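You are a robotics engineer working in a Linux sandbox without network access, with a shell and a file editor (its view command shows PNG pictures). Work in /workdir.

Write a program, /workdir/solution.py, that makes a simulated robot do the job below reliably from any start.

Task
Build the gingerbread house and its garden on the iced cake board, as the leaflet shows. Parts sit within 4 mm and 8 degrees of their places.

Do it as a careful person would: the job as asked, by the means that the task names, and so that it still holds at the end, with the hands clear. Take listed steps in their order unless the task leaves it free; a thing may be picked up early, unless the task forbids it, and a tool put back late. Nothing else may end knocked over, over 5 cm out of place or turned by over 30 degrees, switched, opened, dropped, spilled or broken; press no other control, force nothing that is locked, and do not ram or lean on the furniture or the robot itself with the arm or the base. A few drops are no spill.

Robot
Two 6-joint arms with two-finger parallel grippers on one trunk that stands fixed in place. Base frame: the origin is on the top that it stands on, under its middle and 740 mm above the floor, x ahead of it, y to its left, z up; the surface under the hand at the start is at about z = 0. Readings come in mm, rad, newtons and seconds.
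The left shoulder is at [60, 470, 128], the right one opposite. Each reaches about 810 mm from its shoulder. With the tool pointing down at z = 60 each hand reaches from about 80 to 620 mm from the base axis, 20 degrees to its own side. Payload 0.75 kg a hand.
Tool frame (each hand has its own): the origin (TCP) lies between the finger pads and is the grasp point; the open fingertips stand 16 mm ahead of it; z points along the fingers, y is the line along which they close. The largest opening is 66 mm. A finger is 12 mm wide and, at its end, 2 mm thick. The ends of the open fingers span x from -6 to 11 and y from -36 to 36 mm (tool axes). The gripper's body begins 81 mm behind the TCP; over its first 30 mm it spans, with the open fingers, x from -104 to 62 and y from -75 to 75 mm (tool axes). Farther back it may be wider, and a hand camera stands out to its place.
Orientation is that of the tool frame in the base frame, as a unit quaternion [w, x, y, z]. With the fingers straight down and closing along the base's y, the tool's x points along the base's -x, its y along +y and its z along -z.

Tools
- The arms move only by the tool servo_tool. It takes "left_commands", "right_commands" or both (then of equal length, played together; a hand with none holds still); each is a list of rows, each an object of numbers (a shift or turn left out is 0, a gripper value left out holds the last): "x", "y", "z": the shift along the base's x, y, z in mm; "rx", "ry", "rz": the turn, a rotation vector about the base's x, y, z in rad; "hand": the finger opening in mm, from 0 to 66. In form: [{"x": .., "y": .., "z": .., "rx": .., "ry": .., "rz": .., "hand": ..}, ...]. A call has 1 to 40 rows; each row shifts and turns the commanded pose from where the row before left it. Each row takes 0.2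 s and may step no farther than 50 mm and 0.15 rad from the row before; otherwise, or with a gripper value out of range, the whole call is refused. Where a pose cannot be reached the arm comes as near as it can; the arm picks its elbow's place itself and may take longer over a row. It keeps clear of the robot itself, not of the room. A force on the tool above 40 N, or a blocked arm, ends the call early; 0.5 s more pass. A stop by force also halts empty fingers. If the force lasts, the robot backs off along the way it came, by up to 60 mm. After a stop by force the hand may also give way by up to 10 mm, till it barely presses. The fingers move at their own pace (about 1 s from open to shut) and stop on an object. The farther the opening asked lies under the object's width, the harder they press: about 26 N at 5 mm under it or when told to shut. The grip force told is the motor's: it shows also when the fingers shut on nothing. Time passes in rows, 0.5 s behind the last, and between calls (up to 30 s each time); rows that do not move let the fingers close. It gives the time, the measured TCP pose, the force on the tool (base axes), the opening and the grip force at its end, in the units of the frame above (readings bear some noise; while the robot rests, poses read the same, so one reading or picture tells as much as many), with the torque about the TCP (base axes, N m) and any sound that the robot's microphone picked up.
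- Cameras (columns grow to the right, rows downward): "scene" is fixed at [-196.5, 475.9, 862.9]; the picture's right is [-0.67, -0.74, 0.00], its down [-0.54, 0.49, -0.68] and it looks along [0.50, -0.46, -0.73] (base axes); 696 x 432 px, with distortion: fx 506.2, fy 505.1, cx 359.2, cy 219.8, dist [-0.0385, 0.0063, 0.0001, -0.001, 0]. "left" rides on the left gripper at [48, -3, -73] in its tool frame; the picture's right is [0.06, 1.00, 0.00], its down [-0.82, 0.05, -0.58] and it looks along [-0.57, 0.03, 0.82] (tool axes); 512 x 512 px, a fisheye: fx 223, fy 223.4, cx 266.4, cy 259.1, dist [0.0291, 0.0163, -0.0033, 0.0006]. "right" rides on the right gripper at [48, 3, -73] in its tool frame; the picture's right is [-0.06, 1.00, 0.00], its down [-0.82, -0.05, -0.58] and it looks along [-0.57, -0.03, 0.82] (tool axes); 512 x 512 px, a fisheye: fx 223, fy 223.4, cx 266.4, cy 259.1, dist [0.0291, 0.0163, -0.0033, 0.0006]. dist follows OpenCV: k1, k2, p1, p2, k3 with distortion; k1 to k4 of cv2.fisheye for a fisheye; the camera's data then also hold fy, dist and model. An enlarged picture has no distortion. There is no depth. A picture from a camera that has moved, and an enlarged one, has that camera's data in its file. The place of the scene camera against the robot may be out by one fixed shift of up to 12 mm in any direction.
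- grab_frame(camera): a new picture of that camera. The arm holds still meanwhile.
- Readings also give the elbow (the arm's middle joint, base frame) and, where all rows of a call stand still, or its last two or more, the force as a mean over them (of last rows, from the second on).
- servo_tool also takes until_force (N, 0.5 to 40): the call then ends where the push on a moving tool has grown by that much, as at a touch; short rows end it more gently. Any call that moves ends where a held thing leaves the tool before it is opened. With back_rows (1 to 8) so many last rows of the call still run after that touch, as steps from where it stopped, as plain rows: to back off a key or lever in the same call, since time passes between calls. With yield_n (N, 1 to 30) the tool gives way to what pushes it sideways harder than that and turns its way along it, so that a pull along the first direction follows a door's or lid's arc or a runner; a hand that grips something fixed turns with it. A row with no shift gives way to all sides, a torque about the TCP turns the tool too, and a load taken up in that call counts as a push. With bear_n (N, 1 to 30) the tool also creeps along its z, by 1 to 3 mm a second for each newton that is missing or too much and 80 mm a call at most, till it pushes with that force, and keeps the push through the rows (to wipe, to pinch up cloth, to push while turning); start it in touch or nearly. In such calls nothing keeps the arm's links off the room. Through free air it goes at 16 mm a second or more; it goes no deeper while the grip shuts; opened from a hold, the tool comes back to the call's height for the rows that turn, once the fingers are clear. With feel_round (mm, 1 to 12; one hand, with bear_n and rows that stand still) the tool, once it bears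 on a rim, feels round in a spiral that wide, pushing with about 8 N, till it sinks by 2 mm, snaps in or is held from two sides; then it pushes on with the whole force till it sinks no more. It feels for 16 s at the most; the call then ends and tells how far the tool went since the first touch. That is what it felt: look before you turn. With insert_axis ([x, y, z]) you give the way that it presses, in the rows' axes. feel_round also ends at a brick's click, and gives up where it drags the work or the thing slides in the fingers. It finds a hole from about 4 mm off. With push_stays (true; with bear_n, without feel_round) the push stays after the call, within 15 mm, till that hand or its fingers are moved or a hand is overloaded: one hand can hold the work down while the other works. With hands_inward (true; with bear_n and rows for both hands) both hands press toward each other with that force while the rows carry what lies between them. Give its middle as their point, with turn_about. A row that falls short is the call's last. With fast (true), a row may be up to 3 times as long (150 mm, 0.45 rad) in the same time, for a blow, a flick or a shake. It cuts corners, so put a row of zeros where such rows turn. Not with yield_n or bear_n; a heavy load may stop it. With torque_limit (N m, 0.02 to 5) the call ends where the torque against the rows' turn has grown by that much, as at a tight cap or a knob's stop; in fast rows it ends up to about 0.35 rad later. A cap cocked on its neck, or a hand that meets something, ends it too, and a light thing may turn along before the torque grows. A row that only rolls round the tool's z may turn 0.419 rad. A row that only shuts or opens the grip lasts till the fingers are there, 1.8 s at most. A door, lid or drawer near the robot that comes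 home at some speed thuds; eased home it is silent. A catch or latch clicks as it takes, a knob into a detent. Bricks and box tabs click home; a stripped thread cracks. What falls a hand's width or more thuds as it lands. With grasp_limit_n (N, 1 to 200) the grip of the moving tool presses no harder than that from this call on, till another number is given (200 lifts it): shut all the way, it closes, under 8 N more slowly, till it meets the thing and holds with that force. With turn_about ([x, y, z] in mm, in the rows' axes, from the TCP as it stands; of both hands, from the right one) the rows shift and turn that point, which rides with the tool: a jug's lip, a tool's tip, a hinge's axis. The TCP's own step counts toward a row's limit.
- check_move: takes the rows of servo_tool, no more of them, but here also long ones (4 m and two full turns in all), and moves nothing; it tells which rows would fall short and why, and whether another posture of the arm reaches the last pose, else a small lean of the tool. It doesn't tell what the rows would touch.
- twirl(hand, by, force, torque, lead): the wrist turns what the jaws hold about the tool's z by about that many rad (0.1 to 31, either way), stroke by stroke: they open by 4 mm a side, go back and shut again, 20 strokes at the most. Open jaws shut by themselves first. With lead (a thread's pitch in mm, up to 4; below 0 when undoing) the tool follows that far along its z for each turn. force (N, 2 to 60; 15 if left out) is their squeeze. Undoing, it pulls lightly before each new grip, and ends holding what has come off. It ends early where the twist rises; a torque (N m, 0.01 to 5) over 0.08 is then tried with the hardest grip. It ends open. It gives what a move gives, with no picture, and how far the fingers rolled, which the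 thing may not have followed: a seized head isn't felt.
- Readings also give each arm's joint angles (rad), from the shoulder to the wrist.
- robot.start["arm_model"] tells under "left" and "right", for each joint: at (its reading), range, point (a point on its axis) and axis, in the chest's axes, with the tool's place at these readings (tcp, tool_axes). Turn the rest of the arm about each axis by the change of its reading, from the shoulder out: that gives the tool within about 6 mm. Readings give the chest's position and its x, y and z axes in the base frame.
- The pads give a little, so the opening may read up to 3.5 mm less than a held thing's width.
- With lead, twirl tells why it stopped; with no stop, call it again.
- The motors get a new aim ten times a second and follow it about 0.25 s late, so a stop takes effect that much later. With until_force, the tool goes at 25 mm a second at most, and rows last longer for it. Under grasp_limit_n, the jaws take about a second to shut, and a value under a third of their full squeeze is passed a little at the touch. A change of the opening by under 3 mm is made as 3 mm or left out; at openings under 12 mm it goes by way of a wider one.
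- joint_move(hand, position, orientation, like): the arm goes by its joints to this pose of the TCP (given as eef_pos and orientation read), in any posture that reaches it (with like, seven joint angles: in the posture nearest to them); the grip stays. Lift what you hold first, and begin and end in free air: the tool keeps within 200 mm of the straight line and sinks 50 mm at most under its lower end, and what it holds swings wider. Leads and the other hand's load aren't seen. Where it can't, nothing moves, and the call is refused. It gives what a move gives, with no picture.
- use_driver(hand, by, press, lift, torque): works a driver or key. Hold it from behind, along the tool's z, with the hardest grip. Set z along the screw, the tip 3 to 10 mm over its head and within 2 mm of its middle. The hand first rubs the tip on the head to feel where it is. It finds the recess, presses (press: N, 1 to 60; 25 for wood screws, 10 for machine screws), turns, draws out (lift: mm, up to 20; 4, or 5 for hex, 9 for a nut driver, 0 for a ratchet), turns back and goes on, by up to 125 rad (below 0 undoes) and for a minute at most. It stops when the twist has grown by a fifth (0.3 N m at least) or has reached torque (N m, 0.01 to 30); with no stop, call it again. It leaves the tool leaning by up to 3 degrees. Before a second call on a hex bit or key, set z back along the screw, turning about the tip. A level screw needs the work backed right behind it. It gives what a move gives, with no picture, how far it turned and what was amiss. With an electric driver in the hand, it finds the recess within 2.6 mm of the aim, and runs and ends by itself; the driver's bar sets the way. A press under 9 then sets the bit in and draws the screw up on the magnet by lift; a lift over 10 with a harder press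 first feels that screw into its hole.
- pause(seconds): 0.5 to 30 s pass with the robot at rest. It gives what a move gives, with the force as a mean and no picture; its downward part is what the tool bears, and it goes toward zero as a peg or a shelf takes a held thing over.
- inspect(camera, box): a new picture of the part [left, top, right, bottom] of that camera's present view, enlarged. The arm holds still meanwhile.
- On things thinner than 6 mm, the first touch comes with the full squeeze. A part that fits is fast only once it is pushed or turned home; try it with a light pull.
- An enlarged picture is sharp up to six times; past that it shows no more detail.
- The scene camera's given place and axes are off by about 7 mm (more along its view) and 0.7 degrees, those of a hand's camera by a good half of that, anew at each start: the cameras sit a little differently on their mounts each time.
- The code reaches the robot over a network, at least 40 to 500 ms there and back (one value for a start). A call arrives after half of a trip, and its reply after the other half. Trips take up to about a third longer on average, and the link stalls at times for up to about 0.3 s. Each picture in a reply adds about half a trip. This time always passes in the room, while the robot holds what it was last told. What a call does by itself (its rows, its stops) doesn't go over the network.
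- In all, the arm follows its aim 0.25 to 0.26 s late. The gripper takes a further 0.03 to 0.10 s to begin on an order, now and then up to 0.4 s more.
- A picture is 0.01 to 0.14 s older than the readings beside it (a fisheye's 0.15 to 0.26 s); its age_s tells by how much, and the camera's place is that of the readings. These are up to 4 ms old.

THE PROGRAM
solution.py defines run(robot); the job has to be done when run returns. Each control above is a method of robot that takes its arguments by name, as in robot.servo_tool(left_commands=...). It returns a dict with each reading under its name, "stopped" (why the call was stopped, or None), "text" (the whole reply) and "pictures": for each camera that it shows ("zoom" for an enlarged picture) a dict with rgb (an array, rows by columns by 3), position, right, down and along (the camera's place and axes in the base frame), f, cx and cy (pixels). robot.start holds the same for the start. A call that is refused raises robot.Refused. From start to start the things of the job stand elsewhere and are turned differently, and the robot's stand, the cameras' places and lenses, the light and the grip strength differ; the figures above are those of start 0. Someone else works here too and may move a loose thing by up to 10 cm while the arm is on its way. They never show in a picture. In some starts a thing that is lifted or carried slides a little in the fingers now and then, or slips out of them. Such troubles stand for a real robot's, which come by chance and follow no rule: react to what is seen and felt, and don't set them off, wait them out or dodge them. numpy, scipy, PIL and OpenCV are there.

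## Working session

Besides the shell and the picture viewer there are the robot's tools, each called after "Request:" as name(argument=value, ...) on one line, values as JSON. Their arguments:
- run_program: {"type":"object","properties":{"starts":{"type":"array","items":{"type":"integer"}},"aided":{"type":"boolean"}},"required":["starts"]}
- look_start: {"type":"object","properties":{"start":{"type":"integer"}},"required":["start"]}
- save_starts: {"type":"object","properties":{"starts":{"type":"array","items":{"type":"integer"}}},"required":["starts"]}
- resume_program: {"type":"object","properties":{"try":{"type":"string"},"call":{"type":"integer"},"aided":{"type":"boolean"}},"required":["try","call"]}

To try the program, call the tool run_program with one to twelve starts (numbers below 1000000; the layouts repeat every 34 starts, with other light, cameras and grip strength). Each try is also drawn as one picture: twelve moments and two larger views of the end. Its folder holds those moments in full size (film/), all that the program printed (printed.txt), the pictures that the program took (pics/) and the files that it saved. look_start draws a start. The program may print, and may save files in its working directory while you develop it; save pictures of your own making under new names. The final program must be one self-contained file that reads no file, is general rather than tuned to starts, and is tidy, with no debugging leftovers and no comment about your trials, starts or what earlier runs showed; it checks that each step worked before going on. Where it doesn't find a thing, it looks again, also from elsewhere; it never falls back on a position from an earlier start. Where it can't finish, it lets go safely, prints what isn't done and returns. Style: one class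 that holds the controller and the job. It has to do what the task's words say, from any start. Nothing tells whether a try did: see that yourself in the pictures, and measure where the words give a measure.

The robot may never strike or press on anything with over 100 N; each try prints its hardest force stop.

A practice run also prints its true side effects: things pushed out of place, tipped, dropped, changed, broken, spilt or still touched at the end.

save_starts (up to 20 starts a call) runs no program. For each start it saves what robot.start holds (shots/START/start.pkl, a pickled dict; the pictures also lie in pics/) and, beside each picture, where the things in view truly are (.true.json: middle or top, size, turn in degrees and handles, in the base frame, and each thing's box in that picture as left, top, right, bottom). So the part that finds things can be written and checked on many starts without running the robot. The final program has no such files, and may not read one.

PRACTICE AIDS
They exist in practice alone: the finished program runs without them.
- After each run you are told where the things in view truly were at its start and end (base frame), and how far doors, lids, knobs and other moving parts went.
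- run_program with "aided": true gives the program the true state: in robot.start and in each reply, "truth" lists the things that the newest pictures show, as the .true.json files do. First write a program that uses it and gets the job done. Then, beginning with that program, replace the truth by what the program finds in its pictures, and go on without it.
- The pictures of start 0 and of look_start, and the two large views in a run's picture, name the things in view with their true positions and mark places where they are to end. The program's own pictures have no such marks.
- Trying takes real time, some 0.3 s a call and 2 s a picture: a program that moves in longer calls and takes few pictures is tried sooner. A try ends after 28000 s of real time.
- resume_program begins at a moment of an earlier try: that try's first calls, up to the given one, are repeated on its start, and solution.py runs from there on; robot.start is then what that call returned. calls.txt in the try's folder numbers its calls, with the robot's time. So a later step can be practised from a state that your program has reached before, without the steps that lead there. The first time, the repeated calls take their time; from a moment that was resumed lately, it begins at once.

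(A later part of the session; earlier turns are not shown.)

```bash
cd /workdir
for s in 36 37 38 39 40 41 42 43; do echo "== $s"; grep -E "PLACED|TROUBLE|SURVEY" runs/016_start$s/log.txt | sed -E 's/attempt //; s/ True//; s/PLACED //; s/miss //; s/the commanded pose.*//' | cut -c1-110 | tr '\n' ';' ; echo; done
```

```text
== 36
[80 284s] SURVEY 12 views 17 found;[132 375s] window gable 0 0.81 mm 0.33 deg;[173 455s] doorway gable 0 0.64 mm 0.26 deg;[244 575s] wall 0 1.65 mm 0.81 deg;[350 768s] wall 2 1.81 mm 0.72 deg;[406 883s] door 0 0.88 mm 1.11 deg;[452 991s] roof 0 1.07 mm 0.27 deg;[468 1026s] TROUBLE roof a move was stopped: stopped in row 9 (left hand): the held thing left the tool; ;[501 1127s] SURVEY 12 views 11 found;[585 1337s] roof 0 1.29 mm 0.46 deg;[636 1452s] chimney 0 0.44 mm 1.23 deg;[719 1622s] split-top tree 2 0.85 mm 0.19 deg;[769 1758s] split-top tree 0 0.24 mm 0.48 deg;[871 2024s] pointed tree 1 1.63 mm 0.50 deg;[946 2178s] pointed tree 1 1.01 mm 0.74 deg;[1052 2366s] fence 3 0.30 mm 0.34 deg;[1096 2450s] fence 0 0.66 mm 0.19 deg;[1271 2720s] TROUBLE lollipop the lollipop does not go in;[1286 2753s] TROUBLE lollipop the lollipop is not where it was;[1296 2776s] TROUBLE lollipop the lollipop is not where it was;[1357 2903s] lollipop 0 False 7.11 mm 23.70 deg;[1357 2903s] TROUBLE lollipop the lollipop does not sit in its place;[1388 2983s] SURVEY 12 views 2 found;[1416 3051s] SURVEY 25 views 2 found;[1444 3130s] SURVEY 37 views 2 found;[1477 3233s] SURVEY 51 views 2 found;[1477 3233s] TROUBLE lollipop no lollipop is found within reach;[1506 3303s] SURVEY 12 views 2 found;[1534 3367s] SURVEY 25 views 2 found;[1562 3440s] SURVEY 37 views 2 found;[1595 3538s] SURVEY 51 views 2 found;[1595 3538s] TROUBLE lollipop no lollipop is found within reach;
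== 37
[74 272s] SURVEY 12 views 17 found;[112 346s] window gable 0 0.68 mm 0.05 deg;[161 436s] doorway gable 0 0.67 mm 0.12 deg;[229 568s] wall 0 0.81 mm 0.35 deg;[291 672s] wall 0 1.51 mm 1.10 deg;[350 786s] door 0 0.94 mm 0.98 deg;[368 836s] TROUBLE roof a move was stopped: stopped in row 12 (left hand): the held thing left the tool; ;[396 925s] SURVEY 12 views 12 found;[466 1084s] roof 0 False 4.42 mm 3.77 deg;[466 1084s] TROUBLE roof the roof does not sit in its place;[494 1183s] SURVEY 12 views 12 found;[626 1489s] TROUBLE roof the roof does not go in;[791 1815s] TROUBLE roof the roof does not go in;[846 1933s] TROUBLE roof a move was stopped: stopped in row 1 (right hand): the held thing left the tool; ;[877 2032s] SURVEY 12 views 11 found;
== 38
[74 281s] SURVEY 12 views 17 found;[121 378s] window gable 0 0.24 mm 0.39 deg;[181 496s] doorway gable 1 0.74 mm 0.17 deg;[259 671s] wall 1 1.31 mm 0.54 deg;[336 821s] wall 0 1.42 mm 0.39 deg;[358 875s] TROUBLE door the door is not in the hand as it was;[394 959s] door 0 0.34 mm 1.18 deg;[472 1163s] roof 1 0.84 mm 0.24 deg;[524 1293s] roof 0 1.93 mm 0.53 deg;[573 1413s] chimney 0 1.06 mm 1.26 deg;[626 1552s] split-top tree 0 0.24 mm 0.22 deg;[674 1688s] split-top tree 0 0.65 mm 0.42 deg;[736 1852s] pointed tree 0 0.21 mm 0.30 deg;[811 2052s] pointed tree 0 1.02 mm 2.07 deg;[857 2153s] fence 0 0.94 mm 1.14 deg;[924 2292s] fence 0 0.91 mm 1.26 deg;[1000 2454s] lollipop 0 0.96 mm 0.60 deg;[1022 2498s] TROUBLE cane the cane is not in the hand as it was;[1074 2604s] cane 0 False 8.24 mm 17.55 deg;[1074 2604s] TROUBLE cane the cane does not sit in its place;[1103 2678s] SURVEY 12 views 2 found;[1108 2690s] TROUBLE cane the cane is not where it was;[1139 2763s] SURVEY 12 views 2 found;[1143 2773s] TROUBLE cane the cane is not where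 it was;[1174 2849s] SURVEY 12 views 2 found;[1179 2860s] TROUBLE cane the cane is not where it was;[1210 2932s] SURVEY 12 views 2 found;[1214 2941s] TROUBLE cane the cane is not where it was;
== 39
[76 248s] SURVEY 12 views 17 found;[165 385s] window gable 1 0.41 mm 0.17 deg;[223 480s] doorway gable 0 0.55 mm 0.11 deg;[300 600s] wall 0 1.44 mm 0.19 deg;[364 702s] wall 0 1.43 mm 1.07 deg;[408 780s] door 0 1.05 mm 0.85 deg;[468 900s] roof 0 1.18 mm 0.81 deg;[523 1011s] roof 0 0.45 mm 0.33 deg;[584 1139s] chimney 0 1.00 mm 0.82 deg;[636 1261s] split-top tree 0 0.73 mm 0.24 deg;[700 1413s] split-top tree 0 1.03 mm 0.93 deg;[787 1596s] pointed tree 1 0.78 mm 0.30 deg;[887 1805s] pointed tree 1 1.88 mm 3.17 deg;[937 1896s] fence 0 0.64 mm 0.40 deg;[1010 2038s] fence 1 0.38 mm 0.50 deg;[1060 2145s] lollipop 0 1.41 mm 1.65 deg;[1086 2218s] TROUBLE cane the cane is not in the hand as it was;[1093 2242s] TROUBLE cane the cane is not in the hand as it was;[1100 2262s] TROUBLE cane the cane is not in the hand as it was;[1109 2282s] TROUBLE cane the cane is not in the hand as it was;[1116 2302s] TROUBLE cane the cane is not in the hand as it was;[1123 2318s] TROUBLE cane the cane is not in the hand as it was;
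== 40
[76 273s] SURVEY 12 views 17 found;[135 374s] window gable 0 0.76 mm 0.21 deg;[180 479s] doorway gable 0 1.31 mm 0.65 deg;[264 641s] wall 1 1.42 mm 0.13 deg;[331 764s] wall 0 1.31 mm 0.81 deg;[383 868s] door 0 1.12 mm 0.19 deg;[405 913s] TROUBLE roof a move was stopped: stopped in row 3 (left hand): the force on the tool passed its lim;[516 1135s] roof 1 1.16 mm 0.37 deg;[559 1236s] roof 0 0.43 mm 0.52 deg;[603 1335s] chimney 0 0.80 mm 0.74 deg;[655 1447s] split-top tree 0 0.49 mm 0.33 deg;[734 1619s] split-top tree 0 0.92 mm 0.46 deg;[795 1739s] pointed tree 0 0.63 mm 0.41 deg;[945 2092s] pointed tree 4 1.88 mm 0.80 deg;[994 2193s] fence 0 0.97 mm 0.31 deg;[1055 2320s] fence 1 0.55 mm 0.50 deg;[1103 2418s] lollipop 0 1.60 mm 3.21 deg;[1194 2547s] cane 1 False 34.46 mm 42.84 deg;[1194 2547s] TROUBLE cane the cane does not sit in its place;[1224 2620s] SURVEY 12 views 1 found;[1252 2691s] SURVEY 25 views 1 found;[1280 2778s] SURVEY 37 views 1 found;[1313 2890s] SURVEY 51 views 1 found;[1441 3118s] cane 2 7.68 mm 17.05 deg;[1441 3118s] TROUBLE cane the cane does not sit in its place;[1471 3181s] TROUBLE cane the cane is not in the hand as it was;[1480 3199s] TROUBLE cane the cane is not in the hand as it was;[1490 3230s] TROUBLE cane the cane is not in the hand as it was;[1500 3256s] TROUBLE cane the cane is not in the hand as it was;
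== 41
[77 275s] SURVEY 12 views 17 found;[116 358s] window gable 0 0.37 mm 0.13 deg;[164 444s] doorway gable 0 0.94 mm 0.11 deg;[240 584s] wall 0 1.36 mm 0.59 deg;[309 702s] wall 0 0.85 mm 1.04 deg;[380 837s] door 1 0.77 mm 1.03 deg;[435 950s] roof 0 1.38 mm 0.07 deg;[600 1349s] roof 3 0.93 mm 0.02 deg;[641 1440s] chimney 0 0.81 mm 0.47 deg;[686 1557s] split-top tree 0 0.75 mm 0.41 deg;[742 1688s] split-top tree 0 0.44 mm 0.17 deg;[804 1824s] pointed tree 0 0.53 mm 0.86 deg;[860 1965s] pointed tree 0 0.82 mm 0.37 deg;[934 2144s] fence 0 0.81 mm 0.09 deg;[997 2291s] fence 0 1.06 mm 0.46 deg;[1075 2454s] lollipop 1 1.67 mm 2.14 deg;[1091 2475s] TROUBLE cane the fingers do not get round the cane;[1109 2492s] TROUBLE cane the fingers do not get round the cane;[1192 2632s] cane 0 10.75 mm 9.80 deg;[1192 2632s] TROUBLE cane the cane does not sit in its place;[1198 2645s] TROUBLE cane the cane is not where it was;[1230 2718s] SURVEY 12 views 1 found;[1258 2779s] SURVEY 25 views 2 found;[1262 2793s] TROUBLE cane the cane is not where it was;[1294 2866s] SURVEY 12 views 1 found;[1322 2926s] SURVEY 25 views 2 found;[1327 2940s] TROUBLE cane the cane is not where it was;
== 42
[76 277s] SURVEY 12 views 17 found;[134 396s] window gable 0 0.81 mm 0.24 deg;[181 495s] doorway gable 0 0.84 mm 0.08 deg;[252 646s] wall 0 1.15 mm 0.38 deg;[317 781s] wall 0 1.83 mm 0.24 deg;[372 899s] door 0 4.50 mm 4.14 deg;[372 899s] TROUBLE door the door does not sit in its place;[446 1052s] door 0 1.36 mm 2.99 deg;[506 1216s] roof 0 1.83 mm 0.37 deg;[556 1346s] roof 0 0.88 mm 0.17 deg;[636 1533s] chimney 1 0.31 mm 0.42 deg;[680 1649s] split-top tree 0 0.17 mm 0.39 deg;[743 1821s] split-top tree 0 1.84 mm 0.41 deg;[813 2006s] pointed tree 1 1.70 mm 0.74 deg;[903 2256s] pointed tree 0 16.85 mm 12.47 deg;[903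 2256s] TROUBLE pointed tree the pointed tree does not sit in its place;[927 2296s] TROUBLE pointed tree the fingers do not get round the pointed tree;[941 2327s] TROUBLE pointed tree the fingers do not get round the pointed tree;[958 2367s] TROUBLE pointed tree the fingers do not get round the pointed tree;[1115 2811s] TROUBLE pointed tree the pointed tree does not go in;[1282 3274s] TROUBLE pointed tree a move was stopped: stopped in row 2 (left hand): the force on the tool pass;
== 43
[75 260s] SURVEY 12 views 17 found;[149 399s] window gable 1 0.96 mm 0.15 deg;[210 509s] doorway gable 0 0.37 mm 0.11 deg;[285 647s] wall 1 1.87 mm 0.55 deg;[348 752s] wall 0 1.26 mm 0.45 deg;[415 866s] door 0 0.82 mm 1.18 deg;[438 917s] TROUBLE roof a move was stopped: stopped in row 6 (left hand): the force on the tool passed its lim;[447 946s] TROUBLE roof the roof is not in the hand as it was;[454 973s] TROUBLE roof the roof is not in the hand as it was;[461 1002s] TROUBLE roof the roof is not in the hand as it was;[468 1029s] TROUBLE roof the roof is not in the hand as it was;[475 1069s] TROUBLE roof the roof is not in the hand as it was;
```

```bash
cd /workdir && for s in 36 37 40 43; do echo "== $s"; n=$(grep -n "TROUBLE roof" runs/016_start$s/log.txt | head -1 | cut -d: -f1); r=$(head -$n runs/016_start$s/log.txt | grep -n ROUTE | tail -1 | cut -d: -f1); sed -n "${r},${n}p" runs/016_start$s/log.txt | cut -c1-200 | awk 'NR<=4 || /grasped|TROUBLE|see|way/' ; grep -A9 "TROUBLE roof" runs/016_start$s/log.txt | grep -E '^  File' | head -4 | awk '{print $NF}' | tr '\n' ' '; echo; done; tail -12 runs/016_start37/log.txt | cut -c1-160
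```

```text
== 36
[452 995s] ROUTE roof [('left', array([ 0.,  0., 14.]), array([ 0.13,  0.22, -0.97])), ('right', array([-50.,   3.,   3.]), array([0.87, 0.5 , 0.  ])), ('left', array([-0.,  0., 16.]), array([ 0.35, -
[452 996s] way right 1 [ 17. -14.  98.  -0.  96.  17.]
[454 1004s] way left 1 [ 30.  -5. 129.   1.  73.  -1.]
[456 1009s]   see l roof q0.86 ['226/237 0.07'] moved [ 0.4 -0.   0.8] [ 1.  -0.5 -1.3] err [-1.1  2.6  0.5] 0.9
[461 1015s]   see l roof q0.83 ['213/226 0.07'] moved [0.  0.1 0. ] [0. 0. 0.] err [-0.9  2.6  0.5] 0.9
[465 1021s] grasped 15.7 17.4 [ 0.38 -0.2  -0.27] [-0.17 -0.12 -0.17]
[468 1026s] TROUBLE roof a move was stopped: stopped in row 9 (left hand): the held thing left the tool; the commanded pose is now the measured one
slide drive send 
== 37
[350 793s] ROUTE roof [('left', array([ 0.,  0., 16.]), array([ 0.75, -0.43, -0.5 ]))] 5.426479395678441
[350 793s] way right 2 [ 17. -14.  98.  -0.  96.  17.]
[353 805s] way left 2 [ -21.   18.  127.   33.   90. -163.]
[355 811s]   see l roof q0.84 ['159/170 0.10'] moved [-0.5  0.9  1.5] [ 2.   1.4 -0.3] err [-1.8 -0.7 -0. ] -0.3
[360 816s]   see l roof q0.68 ['67/88 0.11'] moved [-0.  -0.1  0.1] [-0. -0. -0.] err [-1.7 -0.7  0.1] -0.3
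[364 821s] grasped 15.4 17.4 [-0.45 -0.44 -0.14] [-0.09  0.07 -0.24]
[365 828s] way left 3 [ 75.  38.  63. -51.  78.  37.]
[368 836s] TROUBLE roof a move was stopped: stopped in row 12 (left hand): the held thing left the tool; the commanded pose is now the measured one
follow drive send do_step 
== 40
[383 869s] ROUTE roof [('left', array([ 0.,  0., 16.]), array([-0.  , -0.87, -0.5 ]))] 3.9445079147790443
[383 869s] way right 2 [ 17. -14.  98.  -0.  96.  17.]
[386 879s] way left 3 [104.  11. 137. -52.  75. 152.]
[389 890s]   see l roof q0.71 ['121/174 0.17'] moved [0.6 0.7 1.7] [ 0.4 -0.5  0.3] err [-0.5 -1.2  0.1] -0.6
[394 895s]   see l roof q0.59 [] moved [0. 0. 0.] [0. 0. 0.] err [-0.5 -1.2  0.1] -0.6
[395 896s]   see l roof q0.66 ['106/141 0.26'] moved [-1.3 -0.1 -6.6] [-2.3  9.4  0. ] err [-0.9 -0.6 -6.7] -0.6
[396 898s]   see l roof q0.72 ['104/142 0.24'] moved [-0.2 -0.2  0. ] [0.1 0.1 0.2] err [-0.6 -0.7 -6.7] -0.4
[405 913s] TROUBLE roof a move was stopped: stopped in row 3 (left hand): the force on the tool passed its limit at 43 N (the readings are from after the stop); the commanded pose is now the measured 
slide drive send 
== 43
[415 867s] ROUTE roof [('left', array([ 0.,  0., 16.]), array([-0.  , -0.87, -0.5 ]))] 3.9469817402665988
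[415 867s] way right 2 [ 17. -14.  98.  -0.  96.  17.]
[418 876s] way left 2 [ -23.   15.  134.   46.   82. -157.]
[421 885s]   see l roof q0.80 ['20/22 0.14'] moved [-1.4 -1.8  1.6] [ 1.6 -0.3 -0.5] err [ 0.5 -4.7 -0.1] 0.4
[428 897s]   see l roof q0.51 [] moved [0. 0. 0.] [0. 0. 0.] err [ 0.5 -4.7 -0.1] 0.4
[429 898s]   see l roof q0.53 ['86/158 0.18'] moved [-0.1  0.7  0.5] [ 0.5 -0.7  0.7] err [-0.1 -5.   0.4] 1.1
[430 899s]   see l roof q0.56 ['82/159 0.19'] moved [ 0.1 -0.   0. ] [-0.  -0.   0.1] err [-0.1 -4.9  0.5] 1.1
[434 904s] grasped 15.8 17.4 [-0.31  0.56  0.  ] [ 0.01  0.33 -0.2 ]
[438 917s] TROUBLE roof a move was stopped: stopped in row 6 (left hand): the force on the tool passed its limit at 42 N (the readings are from after the stop); the commanded pose is now the measured 
slide drive send put 
[881 2051s] way left 1 [ 27.   3.  89.  31.  91. 144.]
[883 2054s] way left 1 [ 60.  -6. 100.  -1.  65.  -2.]
[885 2060s] way left 1 [ 79.  13.  76. -22.  87.  77.]
[887 2064s] way left 1 [ 65.  33.  42.  -7. 109. 121.]
[889 2068s] way left 1 [ 17. -14.  98.  -0.  96.  17.]
[890 2072s] way right 1 [ 57.  16.  57.  10. 104. 117.]
[892 2078s] way right 1 [ 44.  35.  37.  26. 117. 144.]
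[894 2080s] way right 1 [ 69.  29.  50.  -5. 107. 126.]
[896 2083s] way right 1 [ 84.   5.  88. -22.  82. 114.]
[898 2086s] way right 1 [65.  2. 82. -0. 87.  3.]
[900 2091s] way right 1 [31. 15. 72. 33. 94.  2.]
[902 2094s] way right 1 [ 17. -14.  98.  -0.  96.  17.]
```

```bash
cd /workdir && ls runs/016_start37 | grep -v '^v' ; cat runs/016_start37/printed.txt | tail -5; cat dev/reads.py; cat tmp/montage.py; python3 dev/reads.py 016_start36 left 463 469 roof | cut -c1-220
```

```text
calls.txt
film
film.png
log.txt
noway161.pkl
noway308.pkl
noway509.pkl
pics
printed.txt
solution.py
start.pkl
survey396.pkl
survey494.pkl
survey74.pkl
survey877.pkl
roof: a move was stopped: stopped in row 12 (left hand): the held thing left the tool; the commanded pose is now the measured one
roof: the roof does not sit in its place
roof: the roof does not go in
roof: the roof does not go in
roof: a move was stopped: stopped in row 1 (right hand): the held thing left the tool; the commanded pose is now the measured one
import sys,pickle,numpy as np
np.set_printoptions(precision=1,suppress=True,linewidth=200,legacy='1.25')
run,h,lo,hi,name=sys.argv[1],sys.argv[2],int(sys.argv[3]),int(sys.argv[4]),sys.argv[5]
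rows=pickle.load(open(f'runs/{run}/rows.pkl','rb'))
for n in range(lo,hi):
    nm,k,r=rows[n-1]
    if h+'_eef_pos' in r: print(n,np.array(r[h+'_eef_pos']),np.array(r[h+'_orientation'])*100,r[h+'_width'],r[h+'_ft_force'],len(k.get(h+'_commands',[])),np.array([sum(x.get(a,0) for x in k.get(h+'_commands',[])) for a in 'xyz']))
    elif r.get('truth'): print(n,[(t['centre'],t['yaw'],t['tilt']) for t in r['truth'] if name in t['name']])
import sys,cv2,numpy as np
def montage(files,cols,out,scale=1.0,labels=None):
    ims=[cv2.imread(f) if isinstance(f,str) else f for f in files]
    if scale!=1: ims=[cv2.resize(i,None,fx=scale,fy=scale,interpolation=cv2.INTER_AREA if scale<1 else cv2.INTER_CUBIC) for i in ims]
    h=max(i.shape[0] for i in ims);w=max(i.shape[1] for i in ims)
    rows=(len(ims)+cols-1)//cols
    M=np.zeros((rows*h,cols*w,3),np.uint8)
    for k,i in enumerate(ims):
        i=i.copy()
        if labels: cv2.putText(i,str(labels[k]),(4,16),0,0.55,(255,0,255),2)
        M[k//cols*h:k//cols*h+i.shape[0],k%cols*w:k%cols*w+i.shape[1]]=i
    cv2.imwrite(out,M)
if __name__=='__main__':
    out=sys.argv[1];cols=int(sys.argv[2]);sc=float(sys.argv[3]);fs=sys.argv[4:]
    montage(fs,cols,out,sc,[f.split('/')[-1][:-4] for f in fs])
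463 [243.9 356.5  37.9] [-13.8  26.9  95.2   3.5] 30.7 [1.7, 0.1, 6.3] 3 [-1.3  0.4 -4.4]
464 [243.5 357.4  34.8] [-13.8  26.9  95.2   3.5] 30.7 [2.2, -1.4, 6.6] 2 [ 0.1  2.  -2. ]
465 [243.7 358.4  34.5] [-13.8  26.8  95.3   3.5] 15.7 [4.1, -0.9, 11.1] 2 [0. 0. 0.]
466 [246.  361.3  57.6] [-13.7  26.4  95.4   3.8] 0.0 [-3.3, 0.6, -2.5] 9 [ 7.7 -2.2 30.3]
467 [246.  361.2  57.6] [-13.7  26.4  95.4   3.8] 0.0 [-1.5, 1.4, -3.3] 0 [0 0 0]
468 [246.1 361.1  57.7] [-13.7  26.4  95.4   3.8] 0.0 [-0.5, 1.3, -2.4] 0 [0 0 0]
```

```bash
cd /workdir && python3 tmp/montage.py tmp/m.png 4 0.75 $(ls runs/016_start36/v04{56,61}l.jpg runs/016_start37/v03{55,60}l.jpg runs/016_start40/v03{89,94,95,96}l.jpg runs/016_start43/v04{21,28,29,30}l.jpg)
```

```text
(no output)
```

View /workdir/tmp/m.png

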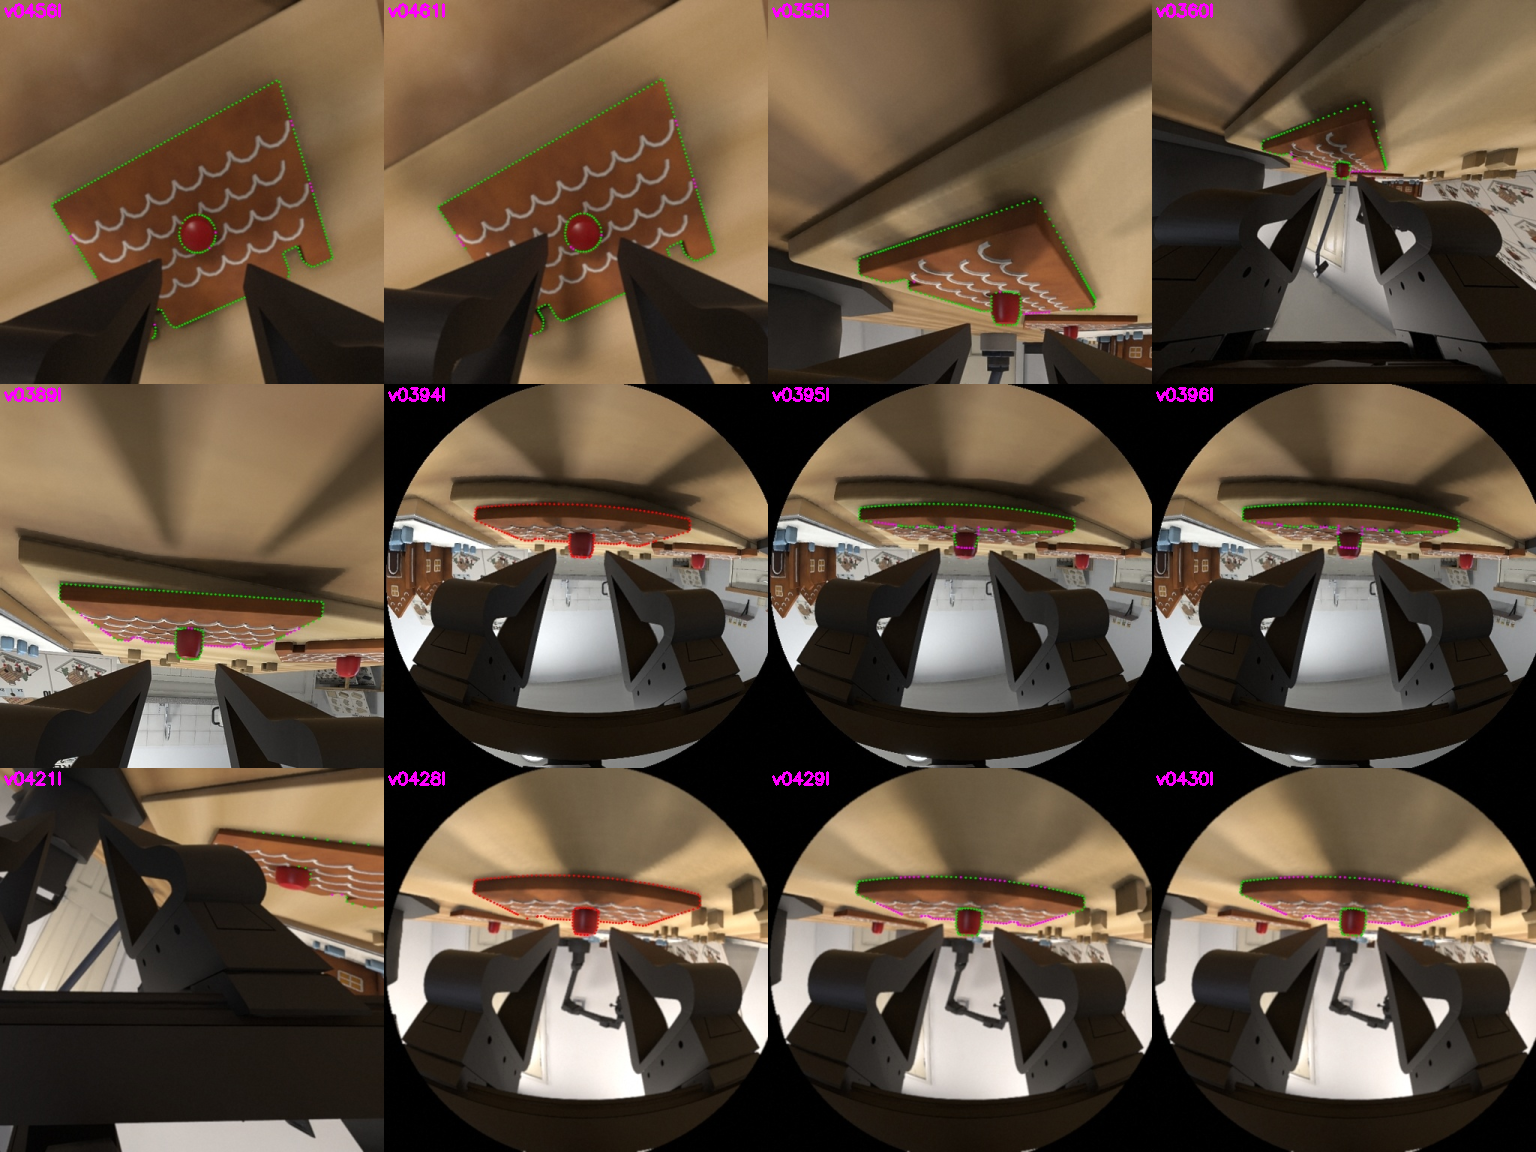

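```bash
cd /workdir && for s in 38 39 41; do echo "== $s"; awk '/ROUTE cane/{f=1} f' runs/016_start$s/log.txt | grep -E "ROUTE|see [lr]+ cane|grasped|TROUBLE|squash|DOWN|PLACED" | head -22 | sed -E 's/array//g; s/ +/ /g' | cut -c1-170; done
```

```text
== 38
[1000 2454s] ROUTE cane [('right', ([ 0., 0., 55.]), ([ 0., 0., -1.]))] 0.3360730720301288
[1004 2464s] see r cane q0.77 ['169/210 0.48'] moved [-4.7 1.3 1.1] [-0. 0.7 4.3] err [-1.2 3.9 1.5] 0.1
[1009 2469s] see r cane q0.65 ['147/205 0.41'] moved [-0.5 -0. -0.1] [0. 0.1 0.1] err [-1.1 3.4 1.4] 0.2
[1013 2473s] grasped 6.9 8 [-0.03 0.2 1.09] [-0.04 -0.29 0.19]
[1018 2492s] squash 0.998 width 6.9 of 8.0
[1018 2493s] see rl cane q0.36 [] moved [0. 0. 0.] [0. 0. 0.] err [-3.2 0.2 -0.7] -1.0
[1020 2495s] see rl cane q0.41 ['18/45 0.34', '20/38 0.31'] moved [ 1. -1.7 -0.8] [ 1.6 -0.8 0.7] err [-0.5 0.9 -1.8] -0.3
[1022 2498s] squash 1.000 width 6.9 of 8.0
[1022 2498s] see rl cane q0.34 [] moved [0. 0. 0.] [0. 0. 0.] err [-0.5 0.9 -1.8] -0.3
[1022 2498s] TROUBLE cane the cane is not in the hand as it was
[1022 2498s] ROUTE cane [('right', ([-3., -0., 56.]), ([ 0.03, -0.01, -1. ]))] 0.38095788701915634
[1027 2513s] squash 1.000 width 6.9 of 8.0
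[1027 2513s] see rl cane q0.46 [] moved [0. 0. 0.] [0. 0. 0.] err [-1.1 0.5 -1.9] -0.8
[1029 2516s] see rl cane q0.61 ['20/46 0.55', '16/20 0.29'] moved [-2.3 0.2 1.5] [-0.8 2.7 -1.7] err [-1.7 -0.5 -0.3] -2.5
[1031 2518s] squash 0.976 width 6.9 of 8.0
[1031 2519s] see rl cane q0.51 ['65/192 0.58', '85/114 0.18'] moved [0.6 2.1 1.9] [-0.6 0.1 -3.2] err [-4.1 -0.4 1.7] -5.7
[1033 2521s] squash 0.966 width 6.9 of 8.0
[1033 2522s] see rl cane q0.47 [] moved [0. 0. 0.] [0. 0. 0.] err [-1.1 -1.2 -0.3] -6.1
[1035 2524s] see rl cane q0.64 ['16/41 0.37', '16/20 0.44'] moved [ 0.3 -0.6 0.8] [-0.7 -0.4 -0.1] err [-1. -1.1 0.7] -6.2
[1037 2527s] squash 0.998 width 6.9 of 8.0
[1037 2527s] see rl cane q0.58 ['73/185 0.79', '83/115 0.21'] moved [ 0.3 -0.3 0.3] [-2. -0.3 0.8] err [-1.9 -0.8 1.3] -5.4
[1042 2533s] squash 1.000 width 6.9 of 8.0
== 39
[1060 2145s] ROUTE cane [('right', ([ 0., 0., 55.]), ([ 0., 0., -1.]))] 0.3354398369130942
[1065 2160s] see r cane q0.59 [] moved [0. 0. 0.] [0. 0. 0.] err [-1.2 4.5 0.5] -2.4
[1066 2161s] see r cane q0.69 ['38/41 0.39'] moved [-3.7 -0.8 -0.1] [ 1. -2.4 2.2] err [ 0.3 -0.2 0.2] -0.1
[1067 2164s] see r cane q0.62 ['147/183 0.65'] moved [-0.2 3.9 -1. ] [ 3.3 0.1 -0. ] err [-1.6 -0.4 -1.6] -0.2
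[1071 2168s] see r cane q0.49 [] moved [0. 0. 0.] [0. 0. 0.] err [-1.6 -0.4 -1.6] -0.2
[1072 2169s] see r cane q0.71 ['41/42 0.24'] moved [ 0.1 0.6 -0.4] [-0.5 -0. 0.5] err [-2.4 -0.2 -1.9] 0.4
[1073 2170s] see r cane q0.51 ['160/257 0.91'] moved [-0.9 1.9 1. ] [2. 0.7 0.7] err [-3.1 -0.5 -1.5] 1.0
[1077 2174s] grasped 7.0 8 [-0.51 -0.15 0.65] [-0.39 -0.08 -0.32]
[1082 2213s] squash 1.000 width 7.0 of 8.0
[1082 2213s] see rl cane q0.30 [] moved [0. 0. 0.] [0. 0. 0.] err [-7. 1.2 -5.4] 9.4
[1084 2216s] see rl cane q0.61 ['26/73 1.29', '13/17 0.28'] moved [ 7.9 -49.3 -0.4] [-47.3 -8.8 -2.7] err [12.6 3.8 -9.4] 1.3
[1086 2218s] squash 0.921 width 7.0 of 8.0
[1086 2218s] see rl cane q0.29 [] moved [0. 0. 0.] [0. 0. 0.] err [12.6 3.6 -9.5] 1.3
[1086 2218s] TROUBLE cane the cane is not in the hand as it was
[1086 2218s] ROUTE cane [('right', ([ 8., 1., 74.]), ([-0.73, -0.15, -0.67]))] 1.4708518095897132
[1091 2240s] squash 0.982 width 7.0 of 8.0
[1091 2240s] see rl cane q0.25 [] moved [0. 0. 0.] [0. 0. 0.] err [ 2.4 2.4 -17. ] 7.9
[1093 2242s] see rl cane q0.33 [] moved [0. 0. 0.] [0. 0. 0.] err [ 1.4 2.4 -17. ] 7.9
[1093 2242s] TROUBLE cane the cane is not in the hand as it was
[1093 2242s] ROUTE cane [('right', ([ 8., 1., 74.]), ([-0.73, -0.15, -0.67]))] 1.4708518095897132
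[1098 2260s] squash 1.000 width 7.0 of 8.0
[1098 2260s] see rl cane q0.37 [] moved [0. 0. 0.] [0. 0. 0.] err [ 1.6 2.5 -16.2] 7.8
== 41
[1075 2455s] ROUTE cane [('right', ([ 0., 0., 30.]), ([ 0.71, 0. , -0.71])), ('left', ([ 3., 0., 64.]), ([-0.5 , 0. , -0.87]))] 9.77096157712769
[1079 2466s] see r cane q0.82 ['153/167 0.55'] moved [-0.5 0.3 -1.8] [-0. 0.7 1. ] err [-0.6 1.2 1.6] 0.2
[1084 2470s] see r cane q0.77 ['164/187 0.49'] moved [ 0.1 0.3 -0.1] [ 0.5 0. -0.1] err [-0.7 1.2 1.4] 0.2
[1091 2475s] TROUBLE cane the fingers do not get round the cane
[1094 2480s] ROUTE cane [('right', ([-0., 0., 30.]), ([ 0.5 , 0. , -0.87])), ('left', ([11., 0., 67.]), ([-0.71, 0. , -0.71]))] 9.5051039358044
[1097 2483s] see r cane q0.81 ['155/174 0.42'] moved [0.1 0. 0.2] [ 0.1 -0. -0.1] err [-0.8 1.2 1.6] 0.1
[1101 2485s] see r cane q0.74 ['163/193 0.58'] moved [-0.1 -0.1 -0. ] [ 0.2 0. -0.1] err [-0.7 1.5 1.5] -0.0
[1109 2492s] TROUBLE cane the fingers do not get round the cane
[1112 2497s] ROUTE cane [('right', ([ 0., 0., 45.]), ([ 0.71, 0. , -0.71])), ('left', ([11., 0., 67.]), ([-0.5 , 0. , -0.87]))] 10.522630815736068
[1115 2500s] see r cane q0.80 ['164/180 0.48'] moved [-0.2 -0.1 0.2] [ 0.1 -0. 0.1] err [-0.5 0.7 1.7] 0.1
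[1119 2503s] see r cane q0.78 ['170/196 0.39'] moved [ 0.2 0. -0.1] [ 0.1 -0. 0. ] err [-0.7 0.7 1.6] 0.1
[1123 2506s] grasped 6.7 8 [0.05 0.15 0.26] [-0.35 -0.18 -0.08]
[1126 2516s] squash 1.000 width 6.7 of 8.0
[1126 2516s] see r cane q0.44 [] moved [0. 0. 0.] [0. 0. 0.] err [-1.6 1.5 1.1] 1.1
[1127 2517s] see r cane q0.54 ['24/52 0.49'] moved [-2.2 1.9 0. ] [ 2.3 2.8 -1.7] err [-1.2 0.8 1.8] -0.6
[1128 2518s] squash 1.000 width 6.7 of 8.0
[1128 2518s] see r cane q0.46 ['115/224 0.31'] moved [ 2. -1.8 -0.1] [-2. -2.2 0. ] err [-1.9 1.3 1.2] -0.5
[1132 2528s] see l cane q0.67 ['137/177 0.82'] moved [-0.8 0.6 -0.5] [-0.4 -0.3 0. ] err [-0.9 1.4 1.8] -0.4
[1137 2533s] see l cane q0.75 ['174/222 0.62'] moved [-0.1 0. -0. ] [ 0. 0. -0.] err [-0.7 1.1 1.5] -0.5
[1141 2538s] grasped 7.4 8 [-0.85 -0.19 1.46] [-0.06 -0.01 0.16]
[1149 2558s] squash 1.000 width 7.4 of 8.0
[1149 2559s] see lr cane q0.46 [] moved [0. 0. 0.] [0. 0. 0.] err [-1.4 1.1 0.9] 0.3
```

```bash
cd /workdir && python3 tmp/montage.py tmp/m.png 4 0.75 $(ls runs/016_start38/v10{04,09,17,18}[lr].jpg runs/016_start39/v10{67,73,81,82}[lr].jpg runs/016_start41/v1{079,084,128,137}[lr].jpg)
```

```text
(no output)
```

View /workdir/tmp/m.png

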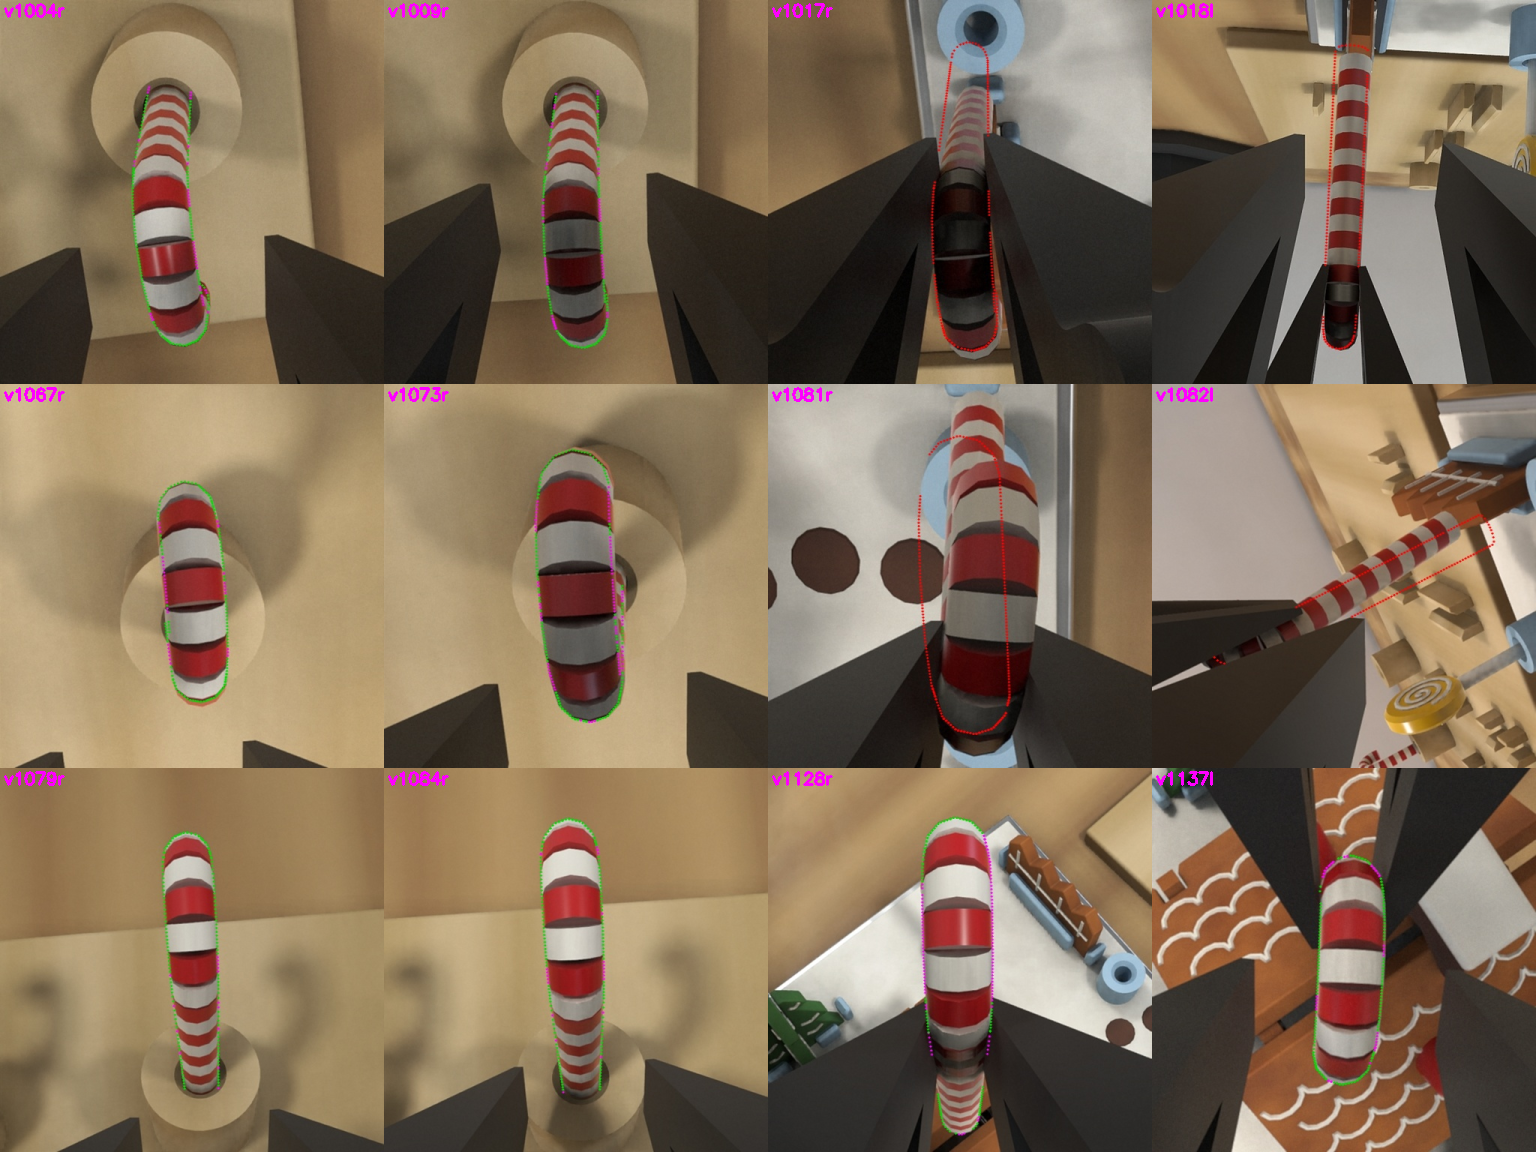

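```bash
cd /workdir && for s in 38 39 40 41; do awk '/ROUTE cane/{f=1} f' runs/016_start$s/log.txt | grep -E "see (rl|lr) cane" | awk -v s=$s '{gsub(/\[/,"",$1); print s, $1, $4}' | tr '\n' ';'; echo; done; ls runs/016_start41/pics | tail -5; cat dev/st.py; sed -n 1,60p dev/replay.py
```

```text
38 1018 rl;38 1020 rl;38 1022 rl;38 1027 rl;38 1029 rl;38 1031 rl;38 1033 rl;38 1035 rl;38 1037 rl;38 1042 rl;38 1044 rl;38 1046 rl;38 1061 rl;38 1063 rl;38 1065 rl;38 1070 rl;38 1072 rl;38 1074 rl;
39 1082 rl;39 1084 rl;39 1086 rl;39 1091 rl;39 1093 rl;39 1098 rl;39 1100 rl;39 1105 rl;39 1107 rl;39 1109 rl;39 1114 rl;39 1116 rl;39 1121 rl;39 1123 rl;
40 1125 rl;40 1127 rl;40 1129 rl;40 1131 rl;40 1133 rl;40 1137 rl;40 1139 rl;40 1141 rl;40 1160 rl;40 1162 rl;40 1169 rl;40 1171 rl;40 1173 rl;40 1183 rl;40 1185 rl;40 1190 rl;40 1192 rl;40 1194 rl;40 1333 rl;40 1335 rl;40 1337 rl;40 1339 rl;40 1341 rl;40 1343 rl;40 1349 rl;40 1351 rl;40 1353 rl;40 1366 rl;40 1368 rl;40 1370 rl;40 1376 rl;40 1378 rl;40 1380 rl;40 1403 rl;40 1405 rl;40 1407 rl;40 1414 rl;40 1416 rl;40 1418 rl;40 1428 rl;40 1430 rl;40 1432 rl;40 1437 rl;40 1439 rl;40 1441 rl;40 1469 rl;40 1471 rl;40 1476 rl;40 1478 rl;40 1480 rl;40 1486 rl;40 1488 rl;40 1490 rl;40 1496 rl;40 1498 rl;40 1500 rl;
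41 1149 lr;41 1151 lr;41 1153 lr;41 1155 lr;41 1157 lr;41 1159 lr;41 1163 lr;41 1165 lr;41 1179 lr;41 1181 lr;41 1183 lr;41 1188 lr;41 1190 lr;41 1192 lr;
989_zoom.png
995_zoom.json
995_zoom.png
999_zoom.json
999_zoom.png
"""load a replayed state: b,views,thing=load(run,n,k)"""
import sys,pickle,importlib.util,numpy as np,os
np.set_printoptions(precision=2,suppress=True,linewidth=200,legacy='1.25')
def module(path='/workdir/solution.py'):
    os.makedirs('/workdir/tmp/w',exist_ok=True); cwd=os.getcwd(); os.chdir('/workdir/tmp/w')
    spec=importlib.util.spec_from_file_location('S',path); S=importlib.util.module_from_spec(spec); spec.loader.exec_module(S); os.chdir(cwd); return S
def load(S,f):
    d,views,thing=pickle.load(open(f,'rb')); b=S.Builder.__new__(S.Builder); vars(b).update(d); return b,views,thing
import cv2
def draw(S,view,lines,scale=2,box=None):
    im=cv2.resize(np.ascontiguousarray(view.raw[:,:,::-1]),None,fx=scale,fy=scale,interpolation=cv2.INTER_CUBIC)
    for l in lines:
        if not len(l.points): continue
        px=S.in_picture(l)[0]
        for k,p in enumerate(px):
            ok=hasattr(l,'found') and l.found[k]; P=lambda p:tuple(np.round(((p+.5)*scale-.5)*16).astype(int))
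            if ok: cv2.line(im,P(p),P(l.targets[k]),(255,255,0),1,cv2.LINE_AA,4)
            cv2.circle(im,P(p),20,(0,220,0) if ok else (255,0,255),-1,cv2.LINE_AA,4)
    return im if box is None else im[box[1]*scale:box[3]*scale,box[0]*scale:box[2]*scale]
"""replay.py run last : repeats a try from its records with its own solution.py; keeps the state before each measure in tmp/rp_<run>/"""
import sys,os,pickle,glob,json,importlib.util,copy,numpy as np,cv2
run=sys.argv[1]; first,last=int(sys.argv[2]),int(sys.argv[3]); D=f'/workdir/runs/{run}'; W=f'/workdir/tmp/rp_{run}'; os.makedirs(W,exist_ok=True); os.chdir(W)
spec=importlib.util.spec_from_file_location('S',os.environ.get('SOL',D+'/solution.py')); S=importlib.util.module_from_spec(spec); spec.loader.exec_module(S)
rows=pickle.load(open(D+'/rows.pkl','rb'))
FILES=sorted([f for f in glob.glob(D+'/pics/*.png') if int(os.path.basename(f).split('_')[0])],key=lambda f:int(os.path.basename(f).split('_')[0])); ORDER=dict(zip([i+1 for i,x in enumerate(rows) if x[2].get('pictures')],FILES))
def img(n,c): return cv2.imread(ORDER[n] if n else f'{D}/pics/000_{c}.png')[:,:,::-1].copy()
class Stop(BaseException): pass
class R:
    Refused=EOFError; n=0
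    def __getattr__(s,name):
        def f(**k):
            if s.n>=min(last,len(rows)): raise Stop
            def kind(nm,k): return (nm if 'camera' not in k else 'pic',tuple(x for x in k if 'commands' in x),'grasp_limit_n' in k,k.get('camera'))
            def plain(nm,k): return nm=='servo_tool' and 'grasp_limit_n' not in k
            while kind(*rows[s.n][:2])!=kind(name,k) and plain(*rows[s.n][:2]) and not (plain(name,k) and False):
                B[0].note(rows[s.n][2],None); s.n+=1; B[0].robot.n+=1
            nm,kk,r=rows[s.n]
            if plain(name,k) and not plain(nm,kk):
                B[0].robot.n-=1; return dict(next(x[2] for x in rows[s.n-1::-1] if 'left_eef_pos' in x[2]),text='',pictures={},stopped=None)
            s.n+=1
            if (nm!=name and not (kk.get('camera') and kk.get('camera')==k.get('camera'))): print('DIVERGED',s.n,nm,name); raise Stop
            if r.get('pictures'): r=dict(r,pictures={('zoom' if name=='inspect' else k['camera']):list(r['pictures'].values())[0]})
            r=dict(r,text=''); r['pictures']={c:dict(p,rgb=img(s.n,c)) for c,p in (r.get('pictures') or {}).items()}; return r
        return f
r=R(); B=[]
_i=S.Builder.__init__
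def init(self,robot): B.append(self); _i(self,robot)
S.Builder.__init__=init
_a=S.Builder.approach
S.Builder.approach=lambda *a: _a(*a) or True
if os.path.exists(D+'/start.pkl'): r.start=pickle.load(open(D+'/start.pkl','rb'))
else:
    r.start={'pictures':{c:dict(json.load(open(f'{D}/pics/000_{c}.json')),rgb=img(0,c)) for c in ('left','right')}}
    r.start.update({k:v for k,v in rows[0][2].items() if k!='pictures'})
    for h in ('left','right'):
        Ms=[S.inverse(S.read_pose(rows[i-1][2],h))@S.as_view(dict(list(x[2]['pictures'].values())[0],rgb=np.zeros((1,1,3)))).read for i,x in enumerate(rows) if x[2].get('pictures') and x[1]['camera']==h and x[0]=='grab_frame' and h+'_orientation' in rows[i-1][2]]
        M=np.median(Ms,axis=0); u,_,v=np.linalg.svd(M[:3,:3]); M[:3,:3]=u@v; T=S.as_view(r.start['pictures'][h]).read@S.inverse(M)
        x,y,z,w=S.Rotation.from_matrix(T[:3,:3]).as_quat(); r.start[h+'_eef_pos']=T[:3,3]; r.start[h+'_orientation']=[w,x,y,z]
m=S.Builder.measure; count={}
def measure(self,views,thing,*a,**kw):
    n=self.robot.n
    if n>=first:
        k=count[n]=count.get(n,-1)+1
        for v in self.belief.views: v.masks={}
        pickle.dump((dict(vars(self),robot=None,kinds=None),views,thing),open(f'm{n}_{k}.pkl','wb'))
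    return m(self,views,thing,*a,**kw)
S.Builder.measure=measure; S.watchdog=lambda s:None; S.Builder.dump_survey=lambda *a:None
try: S.run(r)
except Stop: pass
```

```bash
cd /workdir && python3 tmp/montage.py tmp/m.png 4 0.75 $(ls runs/016_start41/v11{48,49,80,81,82,83,84,85,86,87,88,89,90,91,92}[lr].jpg runs/016_start40/v11{2,3}?l.jpg 2>/dev/null | head -12)
```

```text
(no output)
```

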